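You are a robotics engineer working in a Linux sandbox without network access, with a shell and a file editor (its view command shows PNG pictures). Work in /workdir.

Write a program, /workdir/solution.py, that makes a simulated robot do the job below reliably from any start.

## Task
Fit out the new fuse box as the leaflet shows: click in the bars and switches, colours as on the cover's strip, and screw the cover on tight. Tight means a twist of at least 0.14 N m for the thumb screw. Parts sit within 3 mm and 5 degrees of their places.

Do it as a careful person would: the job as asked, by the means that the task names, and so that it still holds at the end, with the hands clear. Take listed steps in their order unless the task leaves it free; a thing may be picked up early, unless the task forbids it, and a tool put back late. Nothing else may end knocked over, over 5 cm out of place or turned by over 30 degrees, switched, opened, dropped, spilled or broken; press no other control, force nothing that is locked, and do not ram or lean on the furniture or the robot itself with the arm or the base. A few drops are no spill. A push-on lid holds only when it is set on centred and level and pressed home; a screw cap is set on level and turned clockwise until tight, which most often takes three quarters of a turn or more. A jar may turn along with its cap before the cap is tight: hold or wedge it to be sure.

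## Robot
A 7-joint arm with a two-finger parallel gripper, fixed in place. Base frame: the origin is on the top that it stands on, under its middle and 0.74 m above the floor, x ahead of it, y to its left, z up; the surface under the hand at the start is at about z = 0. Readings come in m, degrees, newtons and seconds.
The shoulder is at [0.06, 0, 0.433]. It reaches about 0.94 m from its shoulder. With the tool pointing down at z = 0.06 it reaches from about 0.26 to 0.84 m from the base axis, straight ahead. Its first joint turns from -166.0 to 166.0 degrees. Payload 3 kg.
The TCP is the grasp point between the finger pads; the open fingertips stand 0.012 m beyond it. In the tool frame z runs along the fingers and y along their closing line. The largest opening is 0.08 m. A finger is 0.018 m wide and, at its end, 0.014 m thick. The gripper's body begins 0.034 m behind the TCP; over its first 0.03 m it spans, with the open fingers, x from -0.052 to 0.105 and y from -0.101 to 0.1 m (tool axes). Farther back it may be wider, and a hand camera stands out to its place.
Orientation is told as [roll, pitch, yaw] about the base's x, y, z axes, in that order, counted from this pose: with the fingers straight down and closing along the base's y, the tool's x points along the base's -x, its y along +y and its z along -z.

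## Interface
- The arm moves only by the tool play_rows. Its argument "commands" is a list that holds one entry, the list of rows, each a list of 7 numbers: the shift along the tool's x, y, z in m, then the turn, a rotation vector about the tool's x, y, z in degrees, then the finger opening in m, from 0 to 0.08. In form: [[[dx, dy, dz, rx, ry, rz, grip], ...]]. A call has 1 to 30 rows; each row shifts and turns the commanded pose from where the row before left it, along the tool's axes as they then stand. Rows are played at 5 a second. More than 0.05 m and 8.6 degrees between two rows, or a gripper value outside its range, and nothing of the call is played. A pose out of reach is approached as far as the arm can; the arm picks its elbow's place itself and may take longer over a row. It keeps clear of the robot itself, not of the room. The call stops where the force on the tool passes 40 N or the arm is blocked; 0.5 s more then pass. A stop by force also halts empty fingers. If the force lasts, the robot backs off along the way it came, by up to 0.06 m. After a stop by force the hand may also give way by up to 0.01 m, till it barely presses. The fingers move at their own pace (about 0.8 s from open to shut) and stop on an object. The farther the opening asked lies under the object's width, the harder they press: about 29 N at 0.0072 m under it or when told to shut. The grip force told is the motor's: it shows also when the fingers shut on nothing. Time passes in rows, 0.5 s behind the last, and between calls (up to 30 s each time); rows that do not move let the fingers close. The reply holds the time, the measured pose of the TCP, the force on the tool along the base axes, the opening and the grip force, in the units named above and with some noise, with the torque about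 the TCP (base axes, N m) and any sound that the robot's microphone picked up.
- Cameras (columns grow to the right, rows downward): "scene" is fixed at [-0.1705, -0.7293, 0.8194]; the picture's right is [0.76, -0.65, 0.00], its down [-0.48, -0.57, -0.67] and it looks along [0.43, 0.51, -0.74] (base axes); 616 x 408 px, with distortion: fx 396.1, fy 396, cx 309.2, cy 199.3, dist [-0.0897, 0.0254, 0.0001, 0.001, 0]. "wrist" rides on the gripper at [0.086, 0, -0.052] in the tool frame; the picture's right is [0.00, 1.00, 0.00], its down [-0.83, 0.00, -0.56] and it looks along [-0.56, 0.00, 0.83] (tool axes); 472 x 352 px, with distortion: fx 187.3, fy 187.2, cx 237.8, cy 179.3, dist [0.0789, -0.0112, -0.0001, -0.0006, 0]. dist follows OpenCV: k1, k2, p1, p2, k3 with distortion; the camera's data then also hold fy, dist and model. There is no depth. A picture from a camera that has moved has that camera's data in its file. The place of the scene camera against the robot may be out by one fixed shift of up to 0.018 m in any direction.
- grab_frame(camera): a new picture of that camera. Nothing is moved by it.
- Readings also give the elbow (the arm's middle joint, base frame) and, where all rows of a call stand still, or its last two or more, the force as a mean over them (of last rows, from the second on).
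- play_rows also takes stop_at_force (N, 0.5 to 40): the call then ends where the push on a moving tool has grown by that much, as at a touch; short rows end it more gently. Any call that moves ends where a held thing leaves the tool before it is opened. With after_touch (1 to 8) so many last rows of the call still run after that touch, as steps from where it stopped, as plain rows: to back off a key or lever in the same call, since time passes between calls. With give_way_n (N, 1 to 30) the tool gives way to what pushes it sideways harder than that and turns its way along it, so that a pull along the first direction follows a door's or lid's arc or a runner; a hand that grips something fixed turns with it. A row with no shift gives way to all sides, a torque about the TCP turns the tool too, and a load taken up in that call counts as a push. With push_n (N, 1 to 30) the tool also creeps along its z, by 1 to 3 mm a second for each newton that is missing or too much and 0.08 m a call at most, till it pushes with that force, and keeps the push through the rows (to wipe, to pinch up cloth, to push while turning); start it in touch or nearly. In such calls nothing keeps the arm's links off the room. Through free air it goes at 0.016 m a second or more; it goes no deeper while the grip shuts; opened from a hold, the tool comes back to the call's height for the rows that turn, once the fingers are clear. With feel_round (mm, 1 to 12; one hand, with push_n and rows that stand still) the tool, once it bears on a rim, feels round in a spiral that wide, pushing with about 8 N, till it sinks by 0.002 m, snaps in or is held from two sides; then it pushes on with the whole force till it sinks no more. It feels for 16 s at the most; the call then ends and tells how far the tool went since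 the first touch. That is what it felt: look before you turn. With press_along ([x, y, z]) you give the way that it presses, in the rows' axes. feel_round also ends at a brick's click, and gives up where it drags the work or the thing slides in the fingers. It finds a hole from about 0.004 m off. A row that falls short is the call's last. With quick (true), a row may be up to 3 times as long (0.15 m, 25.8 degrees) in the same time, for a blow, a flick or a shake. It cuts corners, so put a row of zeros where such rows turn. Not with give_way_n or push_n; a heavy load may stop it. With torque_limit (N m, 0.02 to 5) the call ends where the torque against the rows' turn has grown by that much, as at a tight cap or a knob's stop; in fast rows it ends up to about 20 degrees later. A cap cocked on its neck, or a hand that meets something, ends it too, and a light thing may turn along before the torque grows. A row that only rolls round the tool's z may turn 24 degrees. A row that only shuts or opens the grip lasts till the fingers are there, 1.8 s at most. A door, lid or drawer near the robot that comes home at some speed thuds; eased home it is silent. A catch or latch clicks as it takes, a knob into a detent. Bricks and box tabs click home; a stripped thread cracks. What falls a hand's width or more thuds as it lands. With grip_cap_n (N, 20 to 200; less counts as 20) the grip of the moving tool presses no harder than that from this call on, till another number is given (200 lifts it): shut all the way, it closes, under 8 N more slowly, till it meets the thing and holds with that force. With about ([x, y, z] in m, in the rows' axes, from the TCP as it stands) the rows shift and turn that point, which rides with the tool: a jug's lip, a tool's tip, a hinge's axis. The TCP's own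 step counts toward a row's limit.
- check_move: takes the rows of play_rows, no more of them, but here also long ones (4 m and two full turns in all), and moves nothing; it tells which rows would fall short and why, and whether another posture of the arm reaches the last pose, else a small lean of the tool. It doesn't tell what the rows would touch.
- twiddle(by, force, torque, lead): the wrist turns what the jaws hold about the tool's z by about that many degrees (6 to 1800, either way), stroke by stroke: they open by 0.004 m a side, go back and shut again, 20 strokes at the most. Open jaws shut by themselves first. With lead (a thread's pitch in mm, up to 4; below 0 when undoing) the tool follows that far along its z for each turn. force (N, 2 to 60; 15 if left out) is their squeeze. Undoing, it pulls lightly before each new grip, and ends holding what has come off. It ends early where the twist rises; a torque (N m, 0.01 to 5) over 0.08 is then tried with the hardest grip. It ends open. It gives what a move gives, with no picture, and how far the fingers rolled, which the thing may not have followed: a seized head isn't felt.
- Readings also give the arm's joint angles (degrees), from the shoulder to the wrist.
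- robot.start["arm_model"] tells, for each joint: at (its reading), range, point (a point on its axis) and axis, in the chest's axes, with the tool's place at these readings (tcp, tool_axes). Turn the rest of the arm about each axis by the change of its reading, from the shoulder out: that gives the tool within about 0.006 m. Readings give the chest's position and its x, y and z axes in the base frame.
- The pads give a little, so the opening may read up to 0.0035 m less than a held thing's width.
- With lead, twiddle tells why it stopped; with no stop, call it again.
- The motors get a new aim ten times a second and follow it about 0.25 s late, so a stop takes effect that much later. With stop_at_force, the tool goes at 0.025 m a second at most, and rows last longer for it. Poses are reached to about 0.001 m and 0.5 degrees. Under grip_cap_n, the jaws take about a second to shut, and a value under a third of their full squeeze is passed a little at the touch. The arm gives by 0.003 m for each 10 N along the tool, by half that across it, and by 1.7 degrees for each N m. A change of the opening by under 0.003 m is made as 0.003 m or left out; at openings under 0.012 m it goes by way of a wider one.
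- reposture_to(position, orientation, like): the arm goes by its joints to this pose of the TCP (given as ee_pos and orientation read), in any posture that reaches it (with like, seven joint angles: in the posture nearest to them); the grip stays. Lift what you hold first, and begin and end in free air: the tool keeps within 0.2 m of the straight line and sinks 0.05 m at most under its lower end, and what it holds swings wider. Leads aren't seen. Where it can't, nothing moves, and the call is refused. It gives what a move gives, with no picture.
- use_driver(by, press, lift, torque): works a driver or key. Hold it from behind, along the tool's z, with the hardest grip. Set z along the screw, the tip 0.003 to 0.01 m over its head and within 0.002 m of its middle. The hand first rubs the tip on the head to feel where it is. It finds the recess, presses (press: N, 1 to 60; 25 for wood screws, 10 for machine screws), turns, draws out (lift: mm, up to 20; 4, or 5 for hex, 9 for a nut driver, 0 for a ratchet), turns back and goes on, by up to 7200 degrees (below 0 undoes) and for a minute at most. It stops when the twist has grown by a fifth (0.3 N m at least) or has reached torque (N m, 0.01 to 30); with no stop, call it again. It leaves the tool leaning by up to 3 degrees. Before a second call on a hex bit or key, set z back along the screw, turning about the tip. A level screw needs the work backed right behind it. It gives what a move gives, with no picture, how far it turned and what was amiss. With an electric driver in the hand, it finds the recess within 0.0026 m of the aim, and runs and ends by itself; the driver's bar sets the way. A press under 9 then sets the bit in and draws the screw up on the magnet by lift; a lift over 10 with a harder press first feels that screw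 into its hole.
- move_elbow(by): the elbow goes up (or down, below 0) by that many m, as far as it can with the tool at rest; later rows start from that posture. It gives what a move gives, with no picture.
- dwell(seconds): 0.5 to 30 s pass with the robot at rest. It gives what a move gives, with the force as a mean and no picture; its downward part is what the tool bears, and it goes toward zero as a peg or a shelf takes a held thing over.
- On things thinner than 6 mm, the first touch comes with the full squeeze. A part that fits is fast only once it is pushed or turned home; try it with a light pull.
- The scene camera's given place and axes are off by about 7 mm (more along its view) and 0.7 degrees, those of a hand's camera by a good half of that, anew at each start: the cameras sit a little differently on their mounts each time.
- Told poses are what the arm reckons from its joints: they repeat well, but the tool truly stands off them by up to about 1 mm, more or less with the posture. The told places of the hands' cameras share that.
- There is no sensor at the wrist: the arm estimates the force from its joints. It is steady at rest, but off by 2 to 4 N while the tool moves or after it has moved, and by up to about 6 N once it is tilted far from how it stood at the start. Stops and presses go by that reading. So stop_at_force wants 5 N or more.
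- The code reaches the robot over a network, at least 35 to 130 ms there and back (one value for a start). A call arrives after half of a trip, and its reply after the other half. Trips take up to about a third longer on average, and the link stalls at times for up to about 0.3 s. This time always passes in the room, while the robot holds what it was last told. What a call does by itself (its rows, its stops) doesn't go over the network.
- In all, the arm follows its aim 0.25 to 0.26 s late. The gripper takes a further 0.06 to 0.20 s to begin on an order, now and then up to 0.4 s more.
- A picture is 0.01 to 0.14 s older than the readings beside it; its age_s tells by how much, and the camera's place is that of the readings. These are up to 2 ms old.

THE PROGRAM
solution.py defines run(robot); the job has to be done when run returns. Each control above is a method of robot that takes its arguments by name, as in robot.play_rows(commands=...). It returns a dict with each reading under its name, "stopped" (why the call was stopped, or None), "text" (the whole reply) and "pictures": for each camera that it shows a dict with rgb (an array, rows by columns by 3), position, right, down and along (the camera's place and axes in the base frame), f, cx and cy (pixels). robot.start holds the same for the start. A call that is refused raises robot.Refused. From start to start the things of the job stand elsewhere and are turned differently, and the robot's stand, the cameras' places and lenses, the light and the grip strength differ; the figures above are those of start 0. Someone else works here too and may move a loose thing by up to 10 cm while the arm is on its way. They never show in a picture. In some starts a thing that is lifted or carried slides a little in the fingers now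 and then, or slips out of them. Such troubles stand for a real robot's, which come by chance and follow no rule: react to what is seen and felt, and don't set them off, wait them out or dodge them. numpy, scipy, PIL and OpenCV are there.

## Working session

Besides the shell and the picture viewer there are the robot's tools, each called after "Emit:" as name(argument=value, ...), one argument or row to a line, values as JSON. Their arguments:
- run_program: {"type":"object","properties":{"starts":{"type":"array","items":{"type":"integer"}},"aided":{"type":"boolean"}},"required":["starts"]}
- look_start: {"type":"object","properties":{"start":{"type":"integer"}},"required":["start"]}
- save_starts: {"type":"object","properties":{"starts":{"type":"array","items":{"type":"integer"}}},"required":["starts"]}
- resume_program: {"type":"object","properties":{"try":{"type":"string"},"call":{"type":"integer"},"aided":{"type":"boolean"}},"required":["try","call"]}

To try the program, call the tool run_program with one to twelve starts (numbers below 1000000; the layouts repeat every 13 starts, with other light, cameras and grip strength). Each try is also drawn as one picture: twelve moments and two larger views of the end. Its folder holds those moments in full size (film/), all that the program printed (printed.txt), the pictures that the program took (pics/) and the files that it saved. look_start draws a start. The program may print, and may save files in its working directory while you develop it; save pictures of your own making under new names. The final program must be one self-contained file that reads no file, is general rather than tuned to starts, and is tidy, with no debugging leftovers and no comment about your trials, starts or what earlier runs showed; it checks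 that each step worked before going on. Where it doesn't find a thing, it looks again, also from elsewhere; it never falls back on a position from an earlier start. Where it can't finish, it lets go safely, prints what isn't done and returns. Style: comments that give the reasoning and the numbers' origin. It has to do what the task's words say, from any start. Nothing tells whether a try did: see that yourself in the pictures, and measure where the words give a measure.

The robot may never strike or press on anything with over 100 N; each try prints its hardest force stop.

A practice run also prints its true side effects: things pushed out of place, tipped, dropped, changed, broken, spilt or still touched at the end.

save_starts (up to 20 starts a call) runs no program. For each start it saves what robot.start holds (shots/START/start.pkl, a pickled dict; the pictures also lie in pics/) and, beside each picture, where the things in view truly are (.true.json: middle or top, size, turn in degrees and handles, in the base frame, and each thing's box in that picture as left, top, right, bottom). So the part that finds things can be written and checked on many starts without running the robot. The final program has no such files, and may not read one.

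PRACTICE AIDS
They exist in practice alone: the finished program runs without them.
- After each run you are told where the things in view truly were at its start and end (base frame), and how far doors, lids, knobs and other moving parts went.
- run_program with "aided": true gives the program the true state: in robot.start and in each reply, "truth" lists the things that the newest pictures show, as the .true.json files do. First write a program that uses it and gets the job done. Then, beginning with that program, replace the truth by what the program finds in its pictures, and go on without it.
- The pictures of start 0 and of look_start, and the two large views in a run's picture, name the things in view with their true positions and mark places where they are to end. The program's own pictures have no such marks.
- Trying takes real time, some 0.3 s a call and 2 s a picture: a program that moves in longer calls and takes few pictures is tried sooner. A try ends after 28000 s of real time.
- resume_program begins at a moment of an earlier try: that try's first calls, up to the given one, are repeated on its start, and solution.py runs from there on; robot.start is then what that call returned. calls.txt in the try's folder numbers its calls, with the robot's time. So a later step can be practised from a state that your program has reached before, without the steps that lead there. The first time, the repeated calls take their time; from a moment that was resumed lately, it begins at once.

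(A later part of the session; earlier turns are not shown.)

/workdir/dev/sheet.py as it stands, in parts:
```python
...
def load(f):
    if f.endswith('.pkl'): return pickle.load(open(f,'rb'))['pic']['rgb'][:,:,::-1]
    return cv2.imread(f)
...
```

View /workdir/start0/pics/000_scene.png

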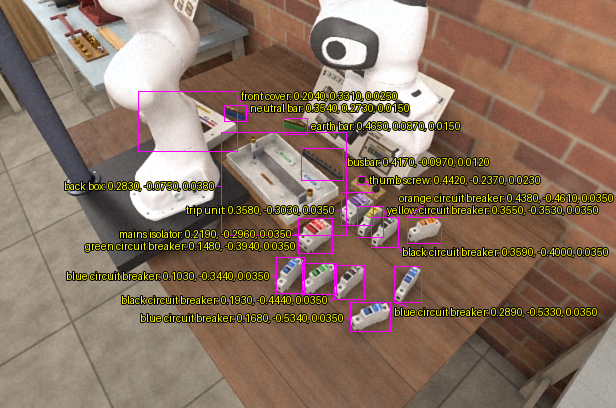

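```bash
cd /workdir && python3 - <<'E'
import json
for n in range(13):
    t=json.load(open(f'shots/{n}/pics/000_scene.true.json'))
    if n==0: print(json.dumps(t)[:1500])
    th=t if isinstance(t,list) else t.get('things',t)
    print(n,' '.join(f"{x['name'][:9]}({x['centre'][0]:.2f},{x['centre'][1]:.2f},{x.get('yaw',0):.0f})" for x in th))
E
cat dev/e7.py
```

```text
{"time_s": 0.0, "things": [{"name": "back box", "centre": [0.283, -0.075, 0.038], "size": [0.335, 0.2, 0.076], "yaw": -92.0, "tilt": 0, "foot_top_z": [0.0, 0.076], "box": [221, 132, 346, 235]}, {"name": "front cover", "centre": [0.204, 0.331, 0.025], "size": [0.3, 0.17, 0.05], "yaw": -80.0, "tilt": 0, "foot_top_z": [0.0, 0.05], "box": [138, 91, 237, 151]}, {"name": "busbar", "centre": [0.417, -0.097, 0.012], "size": [0.162, 0.012, 0.023], "yaw": -86.0, "tilt": 0, "foot_top_z": [0.0, 0.023], "box": [301, 148, 343, 180]}, {"name": "earth bar", "centre": [0.465, 0.087, 0.015], "size": [0.08, 0.012, 0.03], "yaw": -67.0, "tilt": 0, "foot_top_z": [0.0, 0.03], "box": [283, 118, 307, 134]}, {"name": "neutral bar", "centre": [0.354, 0.273, 0.015], "size": [0.08, 0.012, 0.03], "yaw": -72.0, "tilt": 0, "foot_top_z": [0.0, 0.03], "box": [224, 105, 246, 121]}, {"name": "mains isolator", "centre": [0.219, -0.296, 0.035], "size": [0.036, 0.082, 0.07], "yaw": -86.0, "tilt": 0, "foot_top_z": [0.0, 0.07], "box": [298, 218, 332, 253]}, {"name": "trip unit", "centre": [0.358, -0.303, 0.035], "size": [0.036, 0.082, 0.07], "yaw": -90.0, "tilt": 0, "foot_top_z": [0.0, 0.07], "box": [341, 192, 373, 225]}, {"name": "black circuit breaker", "centre": [0.359, -0.4, 0.035], "size": [0.018, 0.082, 0.07], "yaw": -85.0, "tilt": 0, "foot_top_z": [0.0, 0.07], "box": [371, 217, 398, 247]}, {"name": "blue circuit breaker", "centre": [0.103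, -0.344, 0.035], "size": [0.018, 0.082, 0.07], "yaw": -75.0, "tilt": 0,
0 back box(0.28,-0.07,-92) front cov(0.20,0.33,-80) busbar(0.42,-0.10,-86) earth bar(0.47,0.09,-67) neutral b(0.35,0.27,-72) mains iso(0.22,-0.30,-86) trip unit(0.36,-0.30,-90) black cir(0.36,-0.40,-85) blue circ(0.10,-0.34,-75) blue circ(0.29,-0.53,-78) black cir(0.19,-0.44,-85) yellow ci(0.35,-0.35,-79) blue circ(0.17,-0.53,-107) orange ci(0.44,-0.46,-108) green cir(0.15,-0.39,-93) thumb scr(0.44,-0.24,-85)
1 back box(0.23,-0.08,-91) front cov(0.18,0.33,-69) busbar(0.40,-0.11,-86) earth bar(0.37,0.19,-126) neutral b(0.38,0.28,-116) mains iso(0.16,-0.31,-89) trip unit(0.31,-0.30,-102) black cir(0.44,-0.38,-83) blue circ(0.21,-0.36,-91) blue circ(0.39,-0.51,-69) black cir(0.17,-0.45,-82) yellow ci(0.33,-0.38,-91) blue circ(0.22,-0.53,-66) orange ci(0.29,-0.45,-98) green cir(0.17,-0.40,-85) thumb scr(0.46,-0.18,-75)
2 back box(0.54,0.21,-140) front cov(0.74,0.53,-114) busbar(0.66,0.10,-111) earth bar(0.78,0.23,-130) neutral b(0.87,0.23,-134) mains iso(0.36,0.08,-137) trip unit(0.43,-0.00,-123) black cir(0.54,-0.12,-162) blue circ(0.24,0.09,-118) blue circ(0.37,-0.25,-110) black cir(0.28,-0.05,-132) yellow ci(0.39,-0.10,-144) blue circ(0.22,-0.12,-105) orange ci(0.34,-0.14,-139) green cir(0.32,-0.01,-122) thumb scr(0.62,-0.03,-140)
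3 back box(0.25,-0.14,-86) front cov(0.24,0.23,-75) busbar(0.43,-0.16,-106) earth bar(0.42,-0.01,-118) neutral b(0.50,0.06,-108) mains iso(0.17,-0.39,-96) trip unit(0.28,-0.40,-110) black cir(0.37,-0.50,-83) blue circ(0.16,-0.45,-72) blue circ(0.44,-0.60,-51) black cir(0.18,-0.54,-96) yellow ci(0.39,-0.45,-107) blue circ(0.08,-0.58,-96) orange ci(0.29,-0.59,-102) green cir(0.21,-0.50,-90) thumb scr(0.45,-0.29,-57)
4 back box(0.27,-0.06,-99) front cov(0.20,0.32,-72) busbar(0.44,0.01,-90) earth bar(0.49,0.10,-93) neutral b(0.40,0.26,-105) mains iso(0.21,-0.29,-93) trip unit(0.34,-0.30,-93) black cir(0.31,-0.40,-85) blue circ(0.13,-0.35,-85) blue circ(0.45,-0.48,-111) black cir(0.32,-0.49,-78) yellow ci(0.36,-0.35,-80) blue circ(0.12,-0.50,-73) orange ci(0.42,-0.43,-90) green cir(0.14,-0.41,-119) thumb scr(0.48,-0.15,-96)
5 back box(0.26,-0.16,-103) front cov(0.24,0.25,-108) busbar(0.43,-0.15,-84) earth bar(0.43,0.02,-59) neutral b(0.48,0.14,-119) mains iso(0.15,-0.39,-108) trip unit(0.25,-0.39,-90) black cir(0.40,-0.49,-87) blue circ(0.22,-0.46,-93) blue circ(0.42,-0.60,-120) black cir(0.11,-0.50,-122) yellow ci(0.41,-0.45,-101) blue circ(0.24,-0.62,-105) orange ci(0.31,-0.53,-86) green cir(0.21,-0.51,-91) thumb scr(0.43,-0.28,-90)
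6 back box(0.29,-0.17,-92) front cov(0.22,0.19,-83) busbar(0.42,-0.13,-84) earth bar(0.38,0.10,-90) neutral b(0.43,0.09,-98) mains iso(0.08,-0.28,-57) trip unit(0.35,-0.39,-91) black cir(0.34,-0.49,-80) blue circ(0.09,-0.38,-84) blue circ(0.42,-0.59,-105) black cir(0.10,-0.45,-113) yellow ci(0.24,-0.42,-81) blue circ(0.27,-0.64,-114) orange ci(0.46,-0.43,-73) green cir(0.12,-0.52,-122) thumb scr(0.45,-0.29,-97)
7 back box(0.25,-0.05,-80) front cov(0.19,0.34,-76) busbar(0.46,-0.02,-90) earth bar(0.35,0.21,-56) neutral b(0.45,0.17,-95) mains iso(0.23,-0.30,-93) trip unit(0.34,-0.28,-77) black cir(0.32,-0.39,-83) blue circ(0.13,-0.26,-91) blue circ(0.37,-0.53,-111) black cir(0.19,-0.45,-76) yellow ci(0.43,-0.37,-76) blue circ(0.16,-0.52,-115) orange ci(0.31,-0.45,-100) green cir(0.10,-0.32,-114) thumb scr(0.44,-0.23,-97)
8 back box(0.25,-0.05,-84) front cov(0.21,0.33,-72) busbar(0.42,-0.01,-94) earth bar(0.41,0.14,-121) neutral b(0.38,0.24,-91) mains iso(0.16,-0.26,-87) trip unit(0.30,-0.27,-103) black cir(0.33,-0.40,-95) blue circ(0.21,-0.33,-97) blue circ(0.43,-0.44,-76) black cir(0.09,-0.34,-119) yellow ci(0.31,-0.35,-87) blue circ(0.22,-0.51,-57) orange ci(0.23,-0.45,-91) green cir(0.21,-0.41,-96) thumb scr(0.44,-0.18,-66)
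9 back box(0.26,-0.06,-85) front cov(0.18,0.34,-100) busbar(0.43,-0.04,-89) earth bar(0.44,0.10,-81) neutral b(0.45,0.26,-67) mains iso(0.16,-0.28,-115) trip unit(0.35,-0.28,-104) black cir(0.39,-0.40,-108) blue circ(0.18,-0.36,-96) blue circ(0.32,-0.52,-77) black cir(0.13,-0.43,-89) yellow ci(0.30,-0.35,-90) blue circ(0.19,-0.53,-128) orange ci(0.29,-0.45,-92) green cir(0.21,-0.40,-90) thumb scr(0.44,-0.18,-95)
10 back box(0.27,-0.04,-95) front cov(0.18,0.34,-66) busbar(0.44,-0.07,-74) earth bar(0.45,0.13,-68) neutral b(0.42,0.28,-91) mains iso(0.20,-0.27,-98) trip unit(0.35,-0.29,-100) black cir(0.44,-0.39,-85) blue circ(0.20,-0.34,-79) blue circ(0.30,-0.54,-99) black cir(0.10,-0.40,-55) yellow ci(0.32,-0.38,-65) blue circ(0.32,-0.48,-91) orange ci(0.20,-0.47,-51) green cir(0.20,-0.41,-92) thumb scr(0.44,-0.19,-91)
11 back box(0.34,0.25,5) front cov(-0.02,0.28,-8) busbar(0.36,0.42,-7) earth bar(0.15,0.45,-17) neutral b(0.05,0.47,-1) mains iso(0.59,0.14,-16) trip unit(0.60,0.27,12) black cir(0.65,0.44,18) blue circ(0.66,0.15,-3) blue circ(0.84,0.34,14) black cir(0.74,0.18,-15) yellow ci(0.67,0.32,-7) blue circ(0.79,0.33,0) orange ci(0.72,0.44,-25) green cir(0.70,0.21,0) thumb scr(0.54,0.45,1)
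12 back box(0.34,0.25,4) front cov(-0.03,0.27,-6) busbar(0.34,0.42,-15) earth bar(0.20,0.41,19) neutral b(0.03,0.43,10) mains iso(0.59,0.21,-16) trip unit(0.59,0.32,-10) black cir(0.68,0.34,1) blue circ(0.59,0.09,-18) blue circ(0.82,0.39,-19) black cir(0.69,0.11,7) yellow ci(0.65,0.34,-3) blue circ(0.80,0.20,31) orange ci(0.72,0.32,-8) green cir(0.70,0.22,-13) thumb scr(0.48,0.44,-23)
def run(robot):
    a=Arm(robot)
    B=RZ(5.11);o=np.array([.33814,.2508,0.0005])
    W=lambda x,y,z:o+B@np.array([x,y,z])/1000
    def inb(p): return np.round((np.array(p)-o)@B*1000,1)
    def tr(n):
        r=robot.grab_frame(camera='scene');print('   truth',[(inb(t['centre']),t['yaw'],t['tilt']) for t in r['truth'] if t['name'] in (n,'back box')])
    def s2(r,tag): print('  ',tag,inb(r['ee_pos']),r['orientation'],r['ft_force'],r.get('heard'),r['stopped'] and r['stopped'][:40],r['clock'])
    a.go([.42,.26,.15],rpy(0,0,0));p0=a.p;c=np.zeros(3)
    for d,n in [((0,0,.01),1),((0,0,.01),1),((0,0,.002),1),((0,0,.002),1),((0,0,.0005),10),((.0005,0,0),1),((.0005,0,0),1),((.0003,0,0),1),((-.0005,0,0),1),((-.0005,0,0),1),((0,.0003,0),1),((0,.0003,0),1),((0,-.0005,0),1),((0,0,.001),5),((0,0,.001),5),((0,0,.001),5),((0,0,-.044),1),((0,0,.04),1),((0,0,-.04),1),((0,0,.04),1)]:
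        a.play([[*d,0,0,0,.06]]*n);c+=DOWN@np.array(d)*n;print(d,n,np.round((a.p-p0-c)*1000,1),a.last['orientation'])
    for nm,k,x,dy in (('mains isolator',0,88,0),('trip unit',0,51.5,0),('blue circuit breaker',0,23,1.0),('green circuit breaker',0,-63,-1.5),('yellow circuit breaker',0,-99,0)):
        c,y=thing(robot,nm,k);c[2]=0
        R=rpy(0,0,y)
        a.go(a.p*[1,1,0]+[0,0,.17]);a.go(c+[0,0,.17],R,.06);a.go(c+[0,0,.07],R);a.go(c+[0,0,.058],R);a.go(c+[0,0,.058],R,0.0)
        a.go(c+[0,0,.17]);a.shot('h'+nm[:3])
        R=rpy(0,0,5.11);a.go(W(x,dy,170),R);a.go(W(x,dy,115),R);a.shot('i'+nm[:3])
        s2(a.go(W(x,dy,98),R,step=.003,stop_at_force=6),'down')
        for f in (6,10,14,18,22,26):
            s2(still(a,7,push_n=f),f)
            if a.last.get('heard'): break
        tr(nm);a.shot('j'+nm[:3])
        s2(still(a,7,push_n=1),'relax')
        a.go(a.p,None,.06);a.go(a.p+[0,0,.08]);tr(nm)
```

```bash
cd /workdir && cat dev/sheet.py; python3 - <<'E'
import pickle,cv2,numpy as np
ims=[]
for n in range(13):
    s=pickle.load(open(f'shots/{n}/start.pkl','rb'))
    print(n,s['ee_pos'],s['orientation'],s['arm_model']['joints'][1]['point'] if 'joints' in s['arm_model'] else '',s['pictures']['scene']['position'])
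    if n in(1,2,3,11): ims.append(s['pictures']['scene']['rgb'][:,:,::-1])
print(s.keys()); print({k:v for k,v in s['pictures']['wrist'].items() if k!='rgb'})
cv2.imwrite('v/a.png',np.vstack([np.hstack(ims[:2]),np.hstack(ims[2:])]))
E
```

```text
import cv2,numpy as np,pickle,sys,glob,os
def load(f):
    if f.endswith('.pkl'): return pickle.load(open(f,'rb'))['pic']['rgb'][:,:,::-1]
    return cv2.imread(f)
def sheet(ims,cols,scale,out,names=None):
    ims=[cv2.resize(np.ascontiguousarray(i),None,fx=scale,fy=scale,interpolation=cv2.INTER_CUBIC if scale>=1 else cv2.INTER_AREA) for i in ims]
    h=max(i.shape[0] for i in ims);w=max(i.shape[1] for i in ims)
    ims=[cv2.copyMakeBorder(i,0,h-i.shape[0],0,w-i.shape[1],cv2.BORDER_CONSTANT) for i in ims]
    if names:
        for i,n in zip(ims,names): cv2.putText(i,n,(3,14),0,0.5,(0,255,255),1,cv2.LINE_AA)
    while len(ims)%cols: ims.append(np.zeros_like(ims[0]))
    cv2.imwrite(out,np.vstack([np.hstack(ims[k:k+cols]) for k in range(0,len(ims),cols)]))
if __name__=='__main__':
    cols=int(sys.argv[1]);scale=float(sys.argv[2]);fs=sys.argv[3:]
    sheet([load(f) for f in fs],cols,scale,'/workdir/v/a.png',[os.path.basename(f)[:-4] for f in fs])
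0 [0.3256, -0.3604, 0.3117] [-0.1, 0.0, 0.0]  [-0.1705 -0.7293  0.8194]
1 [0.4785, 0.018, 0.2892] [0.0, 0.1, -0.1]  [ 0.0193 -0.75    0.8608]
2 [0.3732, 0.3789, 0.3368] [0.0, -0.1, 0.0]  [0.8219 1.0094 0.7114]
3 [0.4927, -0.12, 0.2891] [0.0, 0.0, -0.1]  [ 0.0214 -0.7794  0.9281]
4 [0.5494, 0.0355, 0.3366] [0.0, 0.0, -0.1]  [-0.0754 -0.8377  0.73  ]
5 [0.1358, -0.3897, 0.2946] [-0.1, 0.0, 0.0]  [-0.0571 -0.8375  0.8441]
6 [0.2101, -0.5059, 0.3203] [0.0, 0.0, 0.0]  [-0.0901 -1.4055  0.4635]
7 [0.4474, -0.0708, 0.3373] [0.0, 0.0, -0.1]  [-0.1995 -0.8144  1.2599]
8 [0.4637, -0.1426, 0.2883] [0.0, 0.0, 0.0]  [-0.1651 -0.9458  1.0709]
9 [0.4664, -0.1306, 0.2707] [0.0, 0.0, 0.0]  [-0.4354 -0.9496  0.9635]
10 [0.4772, 0.0877, 0.2672] [0.0, 0.0, -0.1]  [-0.0171 -0.5384  0.9961]
11 [0.448, 0.3064, 0.3222] [0.0, 0.0, 0.0]  [ 1.2267 -0.0299  0.4458]
12 [0.1424, 0.3976, 0.2756] [0.0, 0.0, 0.0]  [ 0.9209 -0.38    0.6757]
dict_keys(['stopped', 'text', 'clock', 'ee_pos', 'orientation', 'ft_force', 'ft_torque', 'width', 'grasp_force', 'joint angles', 'elbow', 'chest position', 'chest axes', 'pictures', 'arm_model'])
{'position': array([0.0558, 0.3981, 0.3276]), 'right': array([6.e-04, 1.e+00, 1.e-04]), 'down': array([ 8.270e-01, -4.000e-04,  5.622e-01]), 'along': array([ 5.622e-01, -2.000e-04, -8.270e-01]), 'f': 187.3, 'cx': 237.8, 'cy': 179.3, 'fy': 187.2, 'dist': array([ 0.0789, -0.0112, -0.0001, -0.0006,  0.    ]), 'model': 'radial', 'age_s': 0.02}
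```

View /workdir/v/a.png

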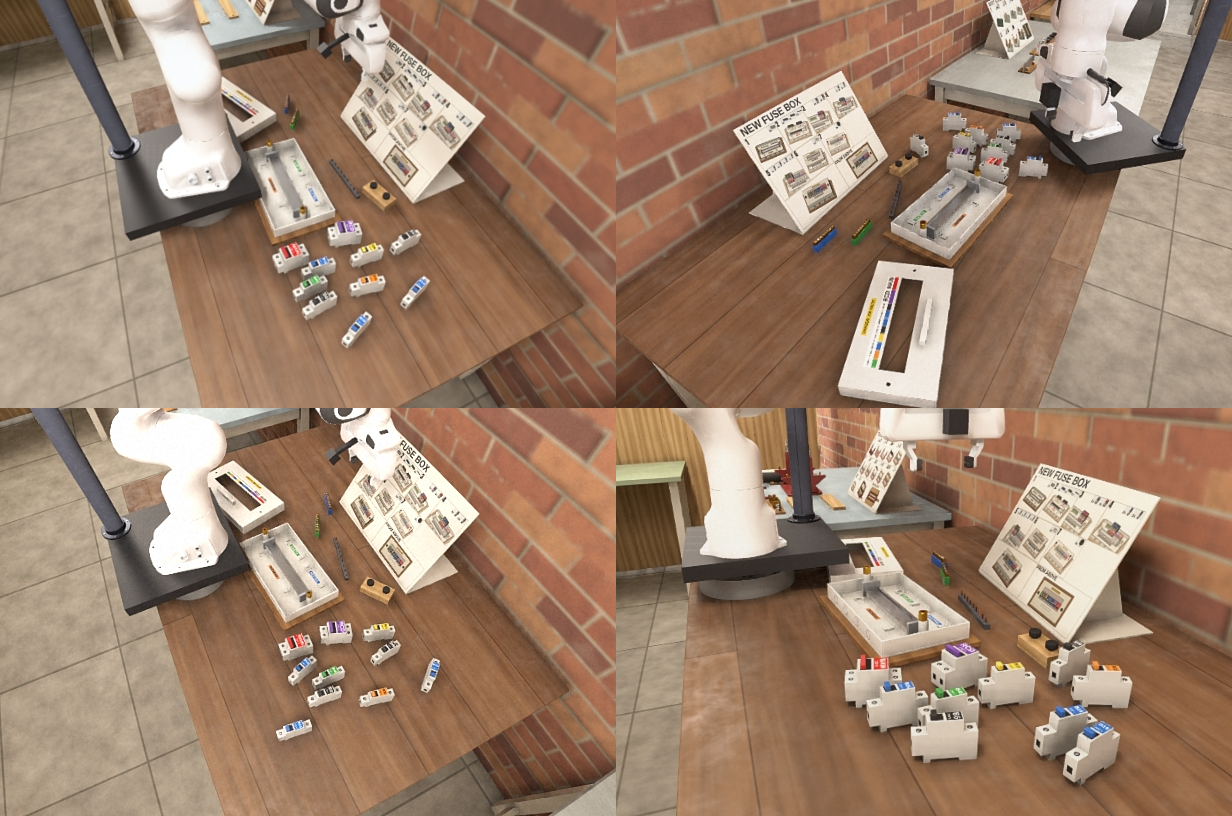

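```bash
cd /workdir && ls runs/006_start11/*.pkl runs/009_start11/*.pkl | tr '\n' ' '; python3 dev/sheet.py 3 1 runs/005_start11/box00.pkl $(ls runs/006_start11/g*.pkl | head -3) runs/009_start11/iblu.pkl runs/009_start11/jblu.pkl
```

```text
runs/006_start11/g0.pkl runs/006_start11/g1.pkl runs/006_start11/g10.pkl runs/006_start11/g2.pkl runs/006_start11/g3.pkl runs/006_start11/g4.pkl runs/006_start11/g5.pkl runs/006_start11/g6.pkl runs/006_start11/g7.pkl runs/006_start11/g8.pkl runs/006_start11/g9.pkl runs/009_start11/hblu.pkl runs/009_start11/hgre.pkl runs/009_start11/hmai.pkl runs/009_start11/htri.pkl runs/009_start11/hyel.pkl runs/009_start11/iblu.pkl runs/009_start11/igre.pkl runs/009_start11/imai.pkl runs/009_start11/itri.pkl runs/009_start11/iyel.pkl runs/009_start11/jblu.pkl runs/009_start11/jgre.pkl runs/009_start11/jmai.pkl runs/009_start11/jtri.pkl runs/009_start11/jyel.pkl 
```

View /workdir/v/a.png

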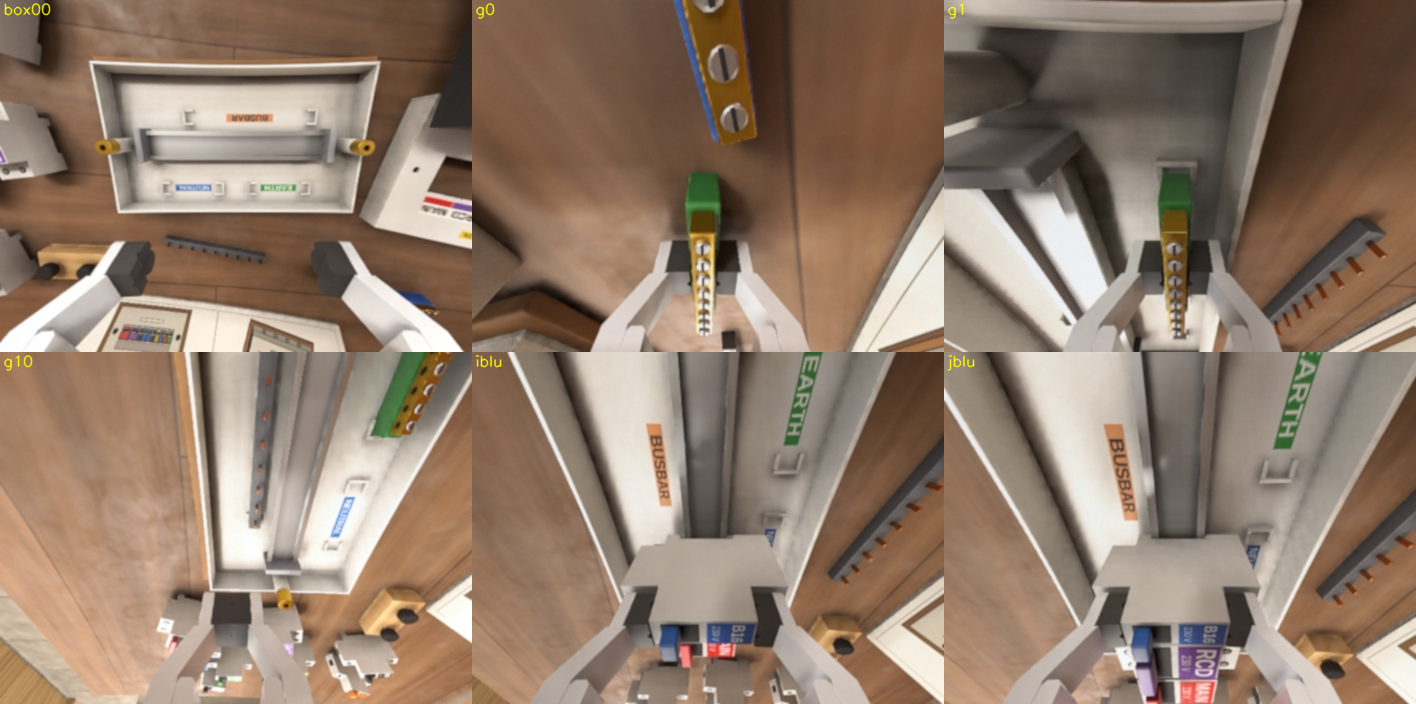

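```bash
cd /workdir && python3 - <<'E'
import pickle,collections
d=pickle.load(open('runs/007_start1/reach.pkl','rb'))
print(len(d),d[0]); 
texts=collections.Counter(x[4][:150] for x in d)
import re
tt=collections.Counter(re.sub(r'[-\d.]+','#',x[4])[:260] for x in d)
for k,v in tt.most_common(8): print(v,k)
ys=sorted({x[2] for x in d});xs=sorted({x[1] for x in d});zs=sorted({x[3] for x in d})
print(xs,ys,zs)
for yaw in sorted({x[0] for x in d}):
  for z in zs:
    print(yaw,z,[min([x[1] for x in d if x[0]==yaw and x[2]==y and x[3]==z and 'every row' in x[4]] or [0]) for y in ys])
E
```

```text
855 (90, 0.34, -0.25, 0.04, 'every row is in reach')
725 every row is in reach
58 would fall short: row # (row #: joint # at its end (# is at the shoulder); short by # m and # degrees; another posture of the arm reaches the last pose)
32 would fall short: row # (row #: the arm would meet the robot's body; short by # m and # degrees; no clear posture reaches the last pose from here; it does with the tool turned by [#, #, #] degrees about the base axes)
18 would fall short: row # (row #: joint #, # at its end (# is at the shoulder); short by # m and # degrees; no clear posture reaches the last pose from here; it does with the tool turned by [#, #, #] degrees about the base axes)
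10 would fall short: row # (row #: joint # at its end (# is at the shoulder); short by # m and # degrees; no clear posture reaches the last pose from here; it does with the tool turned by [#, #, #] degrees about the base axes)
6 would fall short: row # (row #: the arm would meet the robot's body; short by # m and # degrees; another posture of the arm reaches the last pose)
4 would fall short: row # (row #: the arm would meet the robot's body; short by # m and # degrees; no clear posture reaches the last pose from here)
1 would fall short: row # (row #: joint #, # at its end (# is at the shoulder); short by # m and # degrees; another posture of the arm reaches the last pose)
[0.2, 0.22, 0.24, 0.26, 0.28, 0.3, 0.32, 0.34] [-0.25, -0.2, -0.15, -0.1, -0.05, 0, 0.05, 0.1, 0.15, 0.2] [0.04, 0.085, 0.125, 0.16]
-90 0.04 [0.2, 0.2, 0.24, 0.26, 0.26, 0.26, 0.26, 0.26, 0.26, 0.26]
-90 0.085 [0.2, 0.2, 0.2, 0.22, 0.26, 0.26, 0.26, 0.24, 0.22, 0.22]
-90 0.125 [0.2, 0.2, 0.2, 0.2, 0.26, 0.28, 0.26, 0.24, 0.2, 0.2]
-90 0.16 [0.2, 0.2, 0.26, 0.28, 0.3, 0.3, 0.3, 0.28, 0.26, 0.22]
0 0.04 [0.2, 0.2, 0.24, 0.26, 0.26, 0.26, 0.26, 0.26, 0.26, 0.26]
0 0.085 [0.2, 0.2, 0.2, 0.2, 0.26, 0.28, 0.28, 0.24, 0.2, 0.2]
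0 0.125 [0.2, 0.2, 0.2, 0.2, 0.26, 0.28, 0.26, 0.24, 0.2, 0.2]
0 0.16 [0.2, 0.2, 0.26, 0.28, 0.3, 0.3, 0.3, 0.28, 0.26, 0.22]
90 0.04 [0.2, 0.2, 0.24, 0.26, 0.26, 0.28, 0.26, 0.26, 0.26, 0.26]
90 0.085 [0.2, 0.2, 0.2, 0.22, 0.26, 0.28, 0.26, 0.22, 0.22, 0.22]
90 0.125 [0.2, 0.2, 0.2, 0.22, 0.26, 0.26, 0.26, 0.22, 0.2, 0.2]
90 0.16 [0.2, 0.2, 0.26, 0.28, 0.3, 0.3, 0.3, 0.28, 0.26, 0.2]
```

```bash
mkdir -p /workdir/src && cd /workdir/src && cat > a_geom.py <<'E'
import itertools
import math

import cv2
import numpy as np
from scipy.optimize import linear_sum_assignment
from scipy.spatial.transform import Rotation


# ------------------------------------------------------------------ poses (4 x 4, mm)

def shift(x=0.0, y=0.0, z=0.0):
    pose = np.eye(4)
    pose[:3, 3] = x, y, z
    return pose


def turn(x=0.0, y=0.0, z=0.0):
    """The turn by a rotation vector in degrees."""
    pose = np.eye(4)
    pose[:3, :3] = cv2.Rodrigues(np.radians([x, y, z]).astype(float))[0]
    return pose


def upright(x, y, yaw, z=0.0):
    return shift(x, y, z) @ turn(z=yaw)


def inverse(pose):
    back = np.eye(4)
    back[:3, :3] = pose[:3, :3].T
    back[:3, 3] = -pose[:3, 3] @ pose[:3, :3]
    return back


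def carry(pose, points):
    return np.asarray(points, float) @ pose[:3, :3].T + pose[:3, 3]


def twist(pose):
    """A pose as six numbers: its shift, then its rotation vector in degrees."""
    return np.r_[pose[:3, 3], Rotation.from_matrix(pose[:3, :3]).as_rotvec(degrees=True)]


def untwist(six):
    return shift(*six[:3]) @ turn(*six[3:])


def apart(a, b):
    """Distance (mm) and angle (degrees) between two poses."""
    six = twist(inverse(a) @ b)
    return np.linalg.norm(six[:3]), np.linalg.norm(six[3:])


def blend(a, b, share):
    return a @ untwist(twist(inverse(a) @ b) * share)


def yaw_of(pose):
    return math.degrees(math.atan2(pose[1, 0], pose[0, 0]))


def wrap(angle, middle=0.0):
    return (angle - middle + 180) % 360 - 180 + middle


def unit(vectors):
    return vectors / np.maximum(np.linalg.norm(vectors, axis=-1, keepdims=True), 1e-9)


E
cat > b_shapes.py <<'E'
# ------------------------------------------------------------------ shapes

# Rough colours (red, green, blue as shares of white). They only say which way
# the colour changes across an edge.
TONES = dict(white=(1, 1, 1), dark=(.15, .15, .15), steel=(.62, .62, .64), grey=(.3, .3, .3),
             wood=(.8, .6, .38), brass=(.75, .55, .15), copper=(.75, .4, .2), table=(.6, .42, .32),
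             paint=(.45, .4, .4), red=(.9, .25, .25), purple=(.55, .35, .7), blue=(.25, .42, .72),
             green=(.25, .58, .3), yellow=(.9, .78, .2), orange=(.95, .55, .25), black=(.2, .2, .2))
EDGE_STEP = 2.0


def block(x0, x1, y0, y1, z0, z1, tone):
    x0, x1, y0, y1 = *sorted((x0, x1)), *sorted((y0, y1))
    return np.array([(x0, y0), (x1, y0), (x1, y1), (x0, y1)], float), z0, z1, tone


def rod(x, y, radius, z0, z1, tone, sides=12):
    angles = np.arange(sides) * 2 * math.pi / sides
    radius *= 2 / (1 + math.cos(math.pi / sides))
    return np.c_[x + radius * np.cos(angles), y + radius * np.sin(angles)], z0, z1, tone


def label(x0, x1, y0, y1, z, tone):
    return block(x0, x1, y0, y1, z - .1, z + .1, tone)


class Shape:
    """A union of upright convex prisms, kept as bounding planes and as points along the edges."""

    def __init__(self, prisms):
        planes, self.first, tones, edges = [], [], [], []
        for outline, z0, z1, tone in prisms:
            self.first.append(len(planes))
            planes += [(0, 0, 1, z1), (0, 0, -1, -z0)]
            for a, b in zip(outline, np.roll(outline, -1, 0)):
                normal = unit(np.array([b[1] - a[1], a[0] - b[0]]))
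                planes.append((*normal, 0, normal @ a))
                edges.append(((*a, z1), (*b, z1)))
                if z1 - z0 > 1:
                    edges += [((*a, z0), (*b, z0)), ((*a, z0), (*a, z1))]
            tones += [TONES[tone]] * (len(outline) + 2)
        planes = np.array(planes, np.float32)
        self.normals, self.offsets, self.tones = planes[:, :3], planes[:, 3], np.array(tones)
        self.owner = np.searchsorted(self.first, np.arange(len(planes)), 'right') - 1
        points, tangents, ranks = [], [], []
        for a, b in np.array(edges, float):
            count = max(1, round(np.linalg.norm(b - a) / EDGE_STEP))
            points.append(a + np.outer((np.arange(count) + .5) / count, b - a))
            tangents.append(np.tile(unit(b - a), (count, 1)))
            ranks.append(np.arange(count) - count // 2)
        self.points, self.tangents, self.ranks = map(np.concatenate, (points, tangents, ranks))
        self.low, self.high = self.points.min(0), self.points.max(0)
        self.middle = (self.low + self.high) / 2
        self.radius = np.linalg.norm(self.high - self.middle)

    def near(self, points, margin):
        return ((points > self.low - margin) & (points < self.high + margin)).all(1)

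    def distance(self, points):
        """How far each point lies outside (negative inside); a little short at corners."""
        heights = points.astype(np.float32) @ self.normals.T - self.offsets
        return np.maximum.reduceat(heights, self.first, 1).min(1)

    def trace(self, origin, rays):
        """Where rays from one point first meet the shape: distance (inf for none) and plane."""
        slope = rays.astype(np.float32) @ self.normals.T
        slope[abs(slope) < 1e-7] = 1e-7
        at = (self.offsets - self.normals @ origin.astype(np.float32)) / slope
        entries = np.where(slope < 0, at, -np.inf)
        enter = np.maximum.reduceat(entries, self.first, 1)
        leave = np.minimum.reduceat(np.where(slope > 0, at, np.inf), self.first, 1)
        enter[(enter >= leave) | (enter <= 0)] = np.inf
        prism = enter.argmin(1)
        plane = np.where(self.owner == prism[:, None], entries, -np.inf).argmax(1)
        return enter.min(1), plane


class Thing:
    """A shape at a pose in the base frame."""

    def __init__(self, name, shape, pose, colour=None):
        self.name, self.shape, self.pose, self.colour = name, shape, pose, colour
        self.fitted = False

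    def at(self, pose):
        return Thing(self.name, self.shape, pose, self.colour)

    @property
    def middle(self):
        return carry(self.pose, self.shape.middle)


def gap(a, b, enough=20.0):
    """Clearance between two things, counted up to enough.

    Convex bodies overlap only if an edge of one enters the other."""
    if np.linalg.norm(a.middle - b.middle) > a.shape.radius + b.shape.radius + enough:
        return enough
    least = enough
    for one, other in ((a, b), (b, a)):
        points = carry(inverse(other.pose) @ one.pose, one.shape.points)
        points = points[other.shape.near(points, enough)]
        if len(points):
            least = min(least, float(other.shape.distance(points).min()))
    return least


# The kit's sizes in mm, measured in pictures of it. Every part has its origin under its middle.
# In the box and the cover x runs along the rail and +y is the side of the earth and neutral bars.
MODULE = 18.0
FLOOR, RIM, POST_TOP, POST_X = 18.0, 45.0, 76.0, 133.0
ON_RAIL = 30.5
BAR_SEATS = {'neutral bar': (60, 60, 40, 'blue'), 'earth bar': (-60, 60, 40, 'green'),
             'busbar': (-18, -34, 81, 'orange')}


def box_shape():
    parts = [block(-167.5, 167.5, -100, 100, 0, 13, 'wood'), block(-147, 147, -82, 82, 13, FLOOR, 'white'),
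             block(-108.5, 108.5, -12.5, 12.5, FLOOR, 29, 'steel')]
    for side in (-1, 1):
        parts += [block(-150, 150, side * 82, side * 85, 13, RIM, 'white'),
                  block(side * 147, side * 150, -82, 82, 13, RIM, 'white'),
                  block(-108.5, 108.5, side * 12.5, side * 17.5, 34, 35.5, 'steel'),
                  block(side * 108.5, side * 116, -20, 20, 29, 49, 'steel'),
                  rod(side * POST_X, 0, 7.5, FLOOR, 62, 'white'), rod(side * POST_X, 0, 7.5, 62, POST_TOP, 'brass'),
                  rod(side * POST_X, 0, 2.5, POST_TOP - .1, POST_TOP + .1, 'dark', 8)]
    for x, y, half, tone in BAR_SEATS.values():
        text = 25 if half < 50 else 30
        parts.append(label(x - text, x + text, y - 5, y + 5, FLOOR, tone))
        for end in (-1, 1):
            parts.append(block(x + end * (half + .6), x + end * (half + 3.4), y - 9.4, y + 9.4, FLOOR, 22.3, 'white'))
    return Shape(parts)


def breaker_shape(modules, tone='paint'):
    half = modules * MODULE / 2 - .15
    parts = [block(-half, half, -26, 41, 5, 44, 'white'), block(-half, half, -41, -26, 12, 44, 'white'),
             block(-half, half, -26, -18, 0, 5, 'white'), block(-half, half, 18, 41, 0, 5, 'white'),
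             block(-half, half, -22.5, 22.5, 44, 62, 'white'),
             label(1.5 - half, half - 1.5, 1.5, 20.8, 62, tone), label(2.4 - half, half - 2.4, -17, -2.2, 62, 'dark'),
             block(3 - half, half - 3, -17, -10.2, 62, 69.5, tone)]
    for x in (np.arange(modules) - (modules - 1) / 2) * MODULE:
        parts += [rod(x, y, 3.7, 43.9, 44.1, 'grey', 8) for y in (-32, 32)]
    return Shape(parts)


def bar_shape(tone):
    return Shape([block(-40, 40, -6, 6, 0, 18, tone), block(-37.2, 37.2, -4, 4, 18, 29, 'brass')])


def busbar_shape():
    pins = [block(k * MODULE - 2, k * MODULE + 2, -.6, .6, 11, 23, 'copper') for k in range(-4, 5)]
    return Shape([block(-81, 81, -6, 6, 0, 11, 'grey')] + pins)


COVER_TOP, HANDLE_Y, STRIP_Y = 33.3, -46.5, 33.2


def cover_shape():
    under = COVER_TOP - 2.5
    parts = [block(-50, 50, HANDLE_Y - 5.5, HANDLE_Y + 5.5, COVER_TOP, 48.5, 'white'),
             label(-107.3, 107.3, STRIP_Y - 3.9, STRIP_Y + 3.9, COVER_TOP, 'paint'),
             label(-45, 45, 62, 74, COVER_TOP, 'yellow')]
    for side in (-1, 1):
        parts += [block(-150, 150, side * 22.8, side * 85, under, COVER_TOP, 'white'),
                  block(side * 108.4, side * 150, -22.8, 22.8, under, COVER_TOP, 'white'),
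                  block(-150, 150, side * 82.5, side * 85, 0, under, 'white'),
                  block(side * 147.5, side * 150, -82.5, 82.5, 0, under, 'white'),
                  rod(side * POST_X, 0, 3.3, COVER_TOP - .1, COVER_TOP + .1, 'dark', 8)]
    return Shape(parts)


def holder_shape():
    return Shape([block(-45, 45, -22, 22, 0, 22, 'wood')])


def screw_shape():
    return Shape([rod(0, 0, 2.5, 0, 19, 'steel', 8), rod(0, 0, 11, 19, 29, 'dark', 16)])


def finger_shape(opening, extra=0.0):
    """Both fingers in the tool frame: pads 18 x 14 up to 12 beyond the TCP, thicker behind them."""
    parts = []
    for side in (-1, 1):
        for z0, z1, thick in ((-8, 12 + extra, 14), (-15, -8, 20), (-34, -15, 27)):
            parts.append(block(-9 - extra, 9 + extra, side * (opening / 2 - extra), side * (opening / 2 + thick + extra),
                               z0, z1, 'dark'))
    return Shape(parts)


# The hand's body as the robot's description gives it, then its camera and the wrist.
PALM = Shape([block(-52, 35, -101, 101, -110, -34, 'white'), block(35, 105, -28, 28, -110, -34, 'dark'),
              rod(0, 0, 65, -330, -110, 'white', 8)])


E
cat > d_arm.py <<'E'
# ------------------------------------------------------------------ the arm

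FINGERS_DOWN = turn(y=180)
SHOULDER = np.array([60.0, 0.0, 433.0])
TRAVEL_Z = 178.0


class Trouble(Exception):
    """A step did not work as planned."""


def tool_pose(x, y, z, yaw, lean=0.0):
    """Fingers down, turned by yaw; a lean above 0 swings the camera's side of the hand up."""
    return upright(x, y, yaw, z) @ turn(y=lean) @ FINGERS_DOWN


def to_polar(pose):
    """A tool pose as seen from the first joint: azimuth, radius, height, tilt (2 numbers), spin.

    The spin is about the last joint's angle, negated, which runs from -119 to 209 degrees."""
    x, y, z = pose[:3, 3] - SHOULDER * (1, 1, 0)
    azimuth = math.degrees(math.atan2(y, x))
    local = turn(z=-azimuth) @ pose @ FINGERS_DOWN
    axis = np.cross((0, 0, 1), local[:3, 2])
    tilt = unit(axis) * math.degrees(math.atan2(np.linalg.norm(axis), local[2, 2]))
    return np.array([azimuth, math.hypot(x, y), z, tilt[0], tilt[1], wrap(yaw_of(turn(*-tilt) @ local), 45)])


def from_polar(polar):
    azimuth, radius, z, tilt_x, tilt_y, spin = polar
    return (shift(*SHOULDER[:2]) @ turn(z=azimuth) @ shift(radius, 0, z) @ turn(tilt_x, tilt_y)
            @ turn(z=spin) @ FINGERS_DOWN)


class Arm:
    """The robot's controls in terms of absolute tool poses in mm."""

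    def __init__(self, robot):
        self.robot = robot
        self.read(robot.start)
        self.aim, self.grip = self.pose, self.width

    def read(self, reply):
        self.reply = reply
        self.pose = shift(*np.array(reply['ee_pos']) * 1000)
        self.pose[:3, :3] = Rotation.from_euler('xyz', reply['orientation'], degrees=True).as_matrix()
        self.pose = self.pose @ FINGERS_DOWN
        self.width = reply['width'] * 1000
        self.heard = str(reply.get('heard') or '')

    def rows(self, poses, start):
        steps = [twist(inverse(a) @ b) for a, b in zip([start] + poses, poses)]
        return [[*(float(v) for v in np.round(step[:3] / 1000, 6)),
                 *(float(v) for v in np.where(abs(step[3:]) > 1e-4, step[3:], 0)), self.grip / 1000] for step in steps]

    def play(self, poses, **options):
        """Go through the poses; tells whether the last one was reached."""
        heard = ''
        for first in range(0, len(poses), 30):
            part = poses[first:first + 30]
            self.read(self.robot.play_rows(commands=[self.rows(part, self.aim)], **options))
            self.heard = heard = heard + self.heard
            distance, angle = apart(part[-1], self.pose)
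            if self.reply['stopped'] or distance > 4 or angle > 3:
                self.aim = self.pose
                return False
            # Rows count from the commanded pose, on which the arm lands with some scatter,
            # so a reading corrects the reckoned aim only in part.
            self.aim = blend(part[-1], self.pose, .25)
        return True

    def straight(self, goal, start=None, step=45.0):
        start = self.aim if start is None else start
        distance, angle = apart(start, goal)
        count = max(1, math.ceil(distance / step), math.ceil(angle / 8))
        return [blend(start, goal, k / count) for k in range(1, count + 1)]

    def arc(self, start, goal):
        """Poses from start to goal round the first joint."""
        a, b = to_polar(start), to_polar(goal)
        for count in itertools.count(1):
            poses = [from_polar(a + (b - a) * k / count) for k in range(1, count)] + [goal]
            steps = np.array([apart(p, q) for p, q in zip([start] + poses, poses)])
            if (steps.max(0) < (47, 8.3)).all():
                return poses

    def open(self, opening):
        self.grip = opening
        self.play([self.aim])
E
cat > ../dev/e8.py <<'E'
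import pickle
def save(arm,name):
    r=arm.robot.grab_frame(camera='wrist')
    pickle.dump(dict(pic=dict(r['pictures']['wrist']),pose=arm.pose,truth=arm.robot.start.get('truth'),width=arm.width),open(name+'.pkl','wb'))
def run(robot):
    arm=Arm(robot);arm.grip=0.0
    az=[-70,-28,14,56,98]
    if to_polar(arm.pose)[0]>14: az=az[::-1]
    def to(T):
        ok=arm.play(arm.arc(arm.aim,T));print(ok,to_polar(arm.pose).round(1),arm.reply['joint angles'],arm.reply['clock'],arm.reply['stopped'])
    for i,a in enumerate(az):
        to(from_polar([a,420,340,0,25,0]));save(arm,f'ring{i}')
    for i,a in enumerate(az[::-1][:]):
        to(from_polar([a+(-21 if az[0]<0 else 21),380,330,0,5,0]));save(arm,f'far{i}')
    pickle.dump(robot.start,open('start.pkl','wb'))
E
cd .. && cat src/a_geom.py src/b_shapes.py src/d_arm.py dev/e8.py > solution.py && python3 -c "
from solution import *
print(from_polar([0,420,340,0,25,0]).round(2)); print(tool_pose(480,0,340,0,25).round(2)); print(to_polar(from_polar([30,420,340,10,25,170])))
import time;t=time.time();b=box_shape();print(len(b.points),len(b.normals),time.time()-t)"
```

```text
[[-9.1e-01  0.0e+00 -4.2e-01  4.8e+02]
 [ 0.0e+00  1.0e+00  0.0e+00  0.0e+00]
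 [ 4.2e-01  0.0e+00 -9.1e-01  3.4e+02]
 [ 0.0e+00  0.0e+00  0.0e+00  1.0e+00]]
[[-9.1e-01  0.0e+00 -4.2e-01  4.8e+02]
 [ 0.0e+00  1.0e+00  0.0e+00  0.0e+00]
 [ 4.2e-01  0.0e+00 -9.1e-01  3.4e+02]
 [ 0.0e+00  0.0e+00  0.0e+00  1.0e+00]]
[ 30. 420. 340.  10.  25. 170.]
7210 196 0.009727716445922852
```

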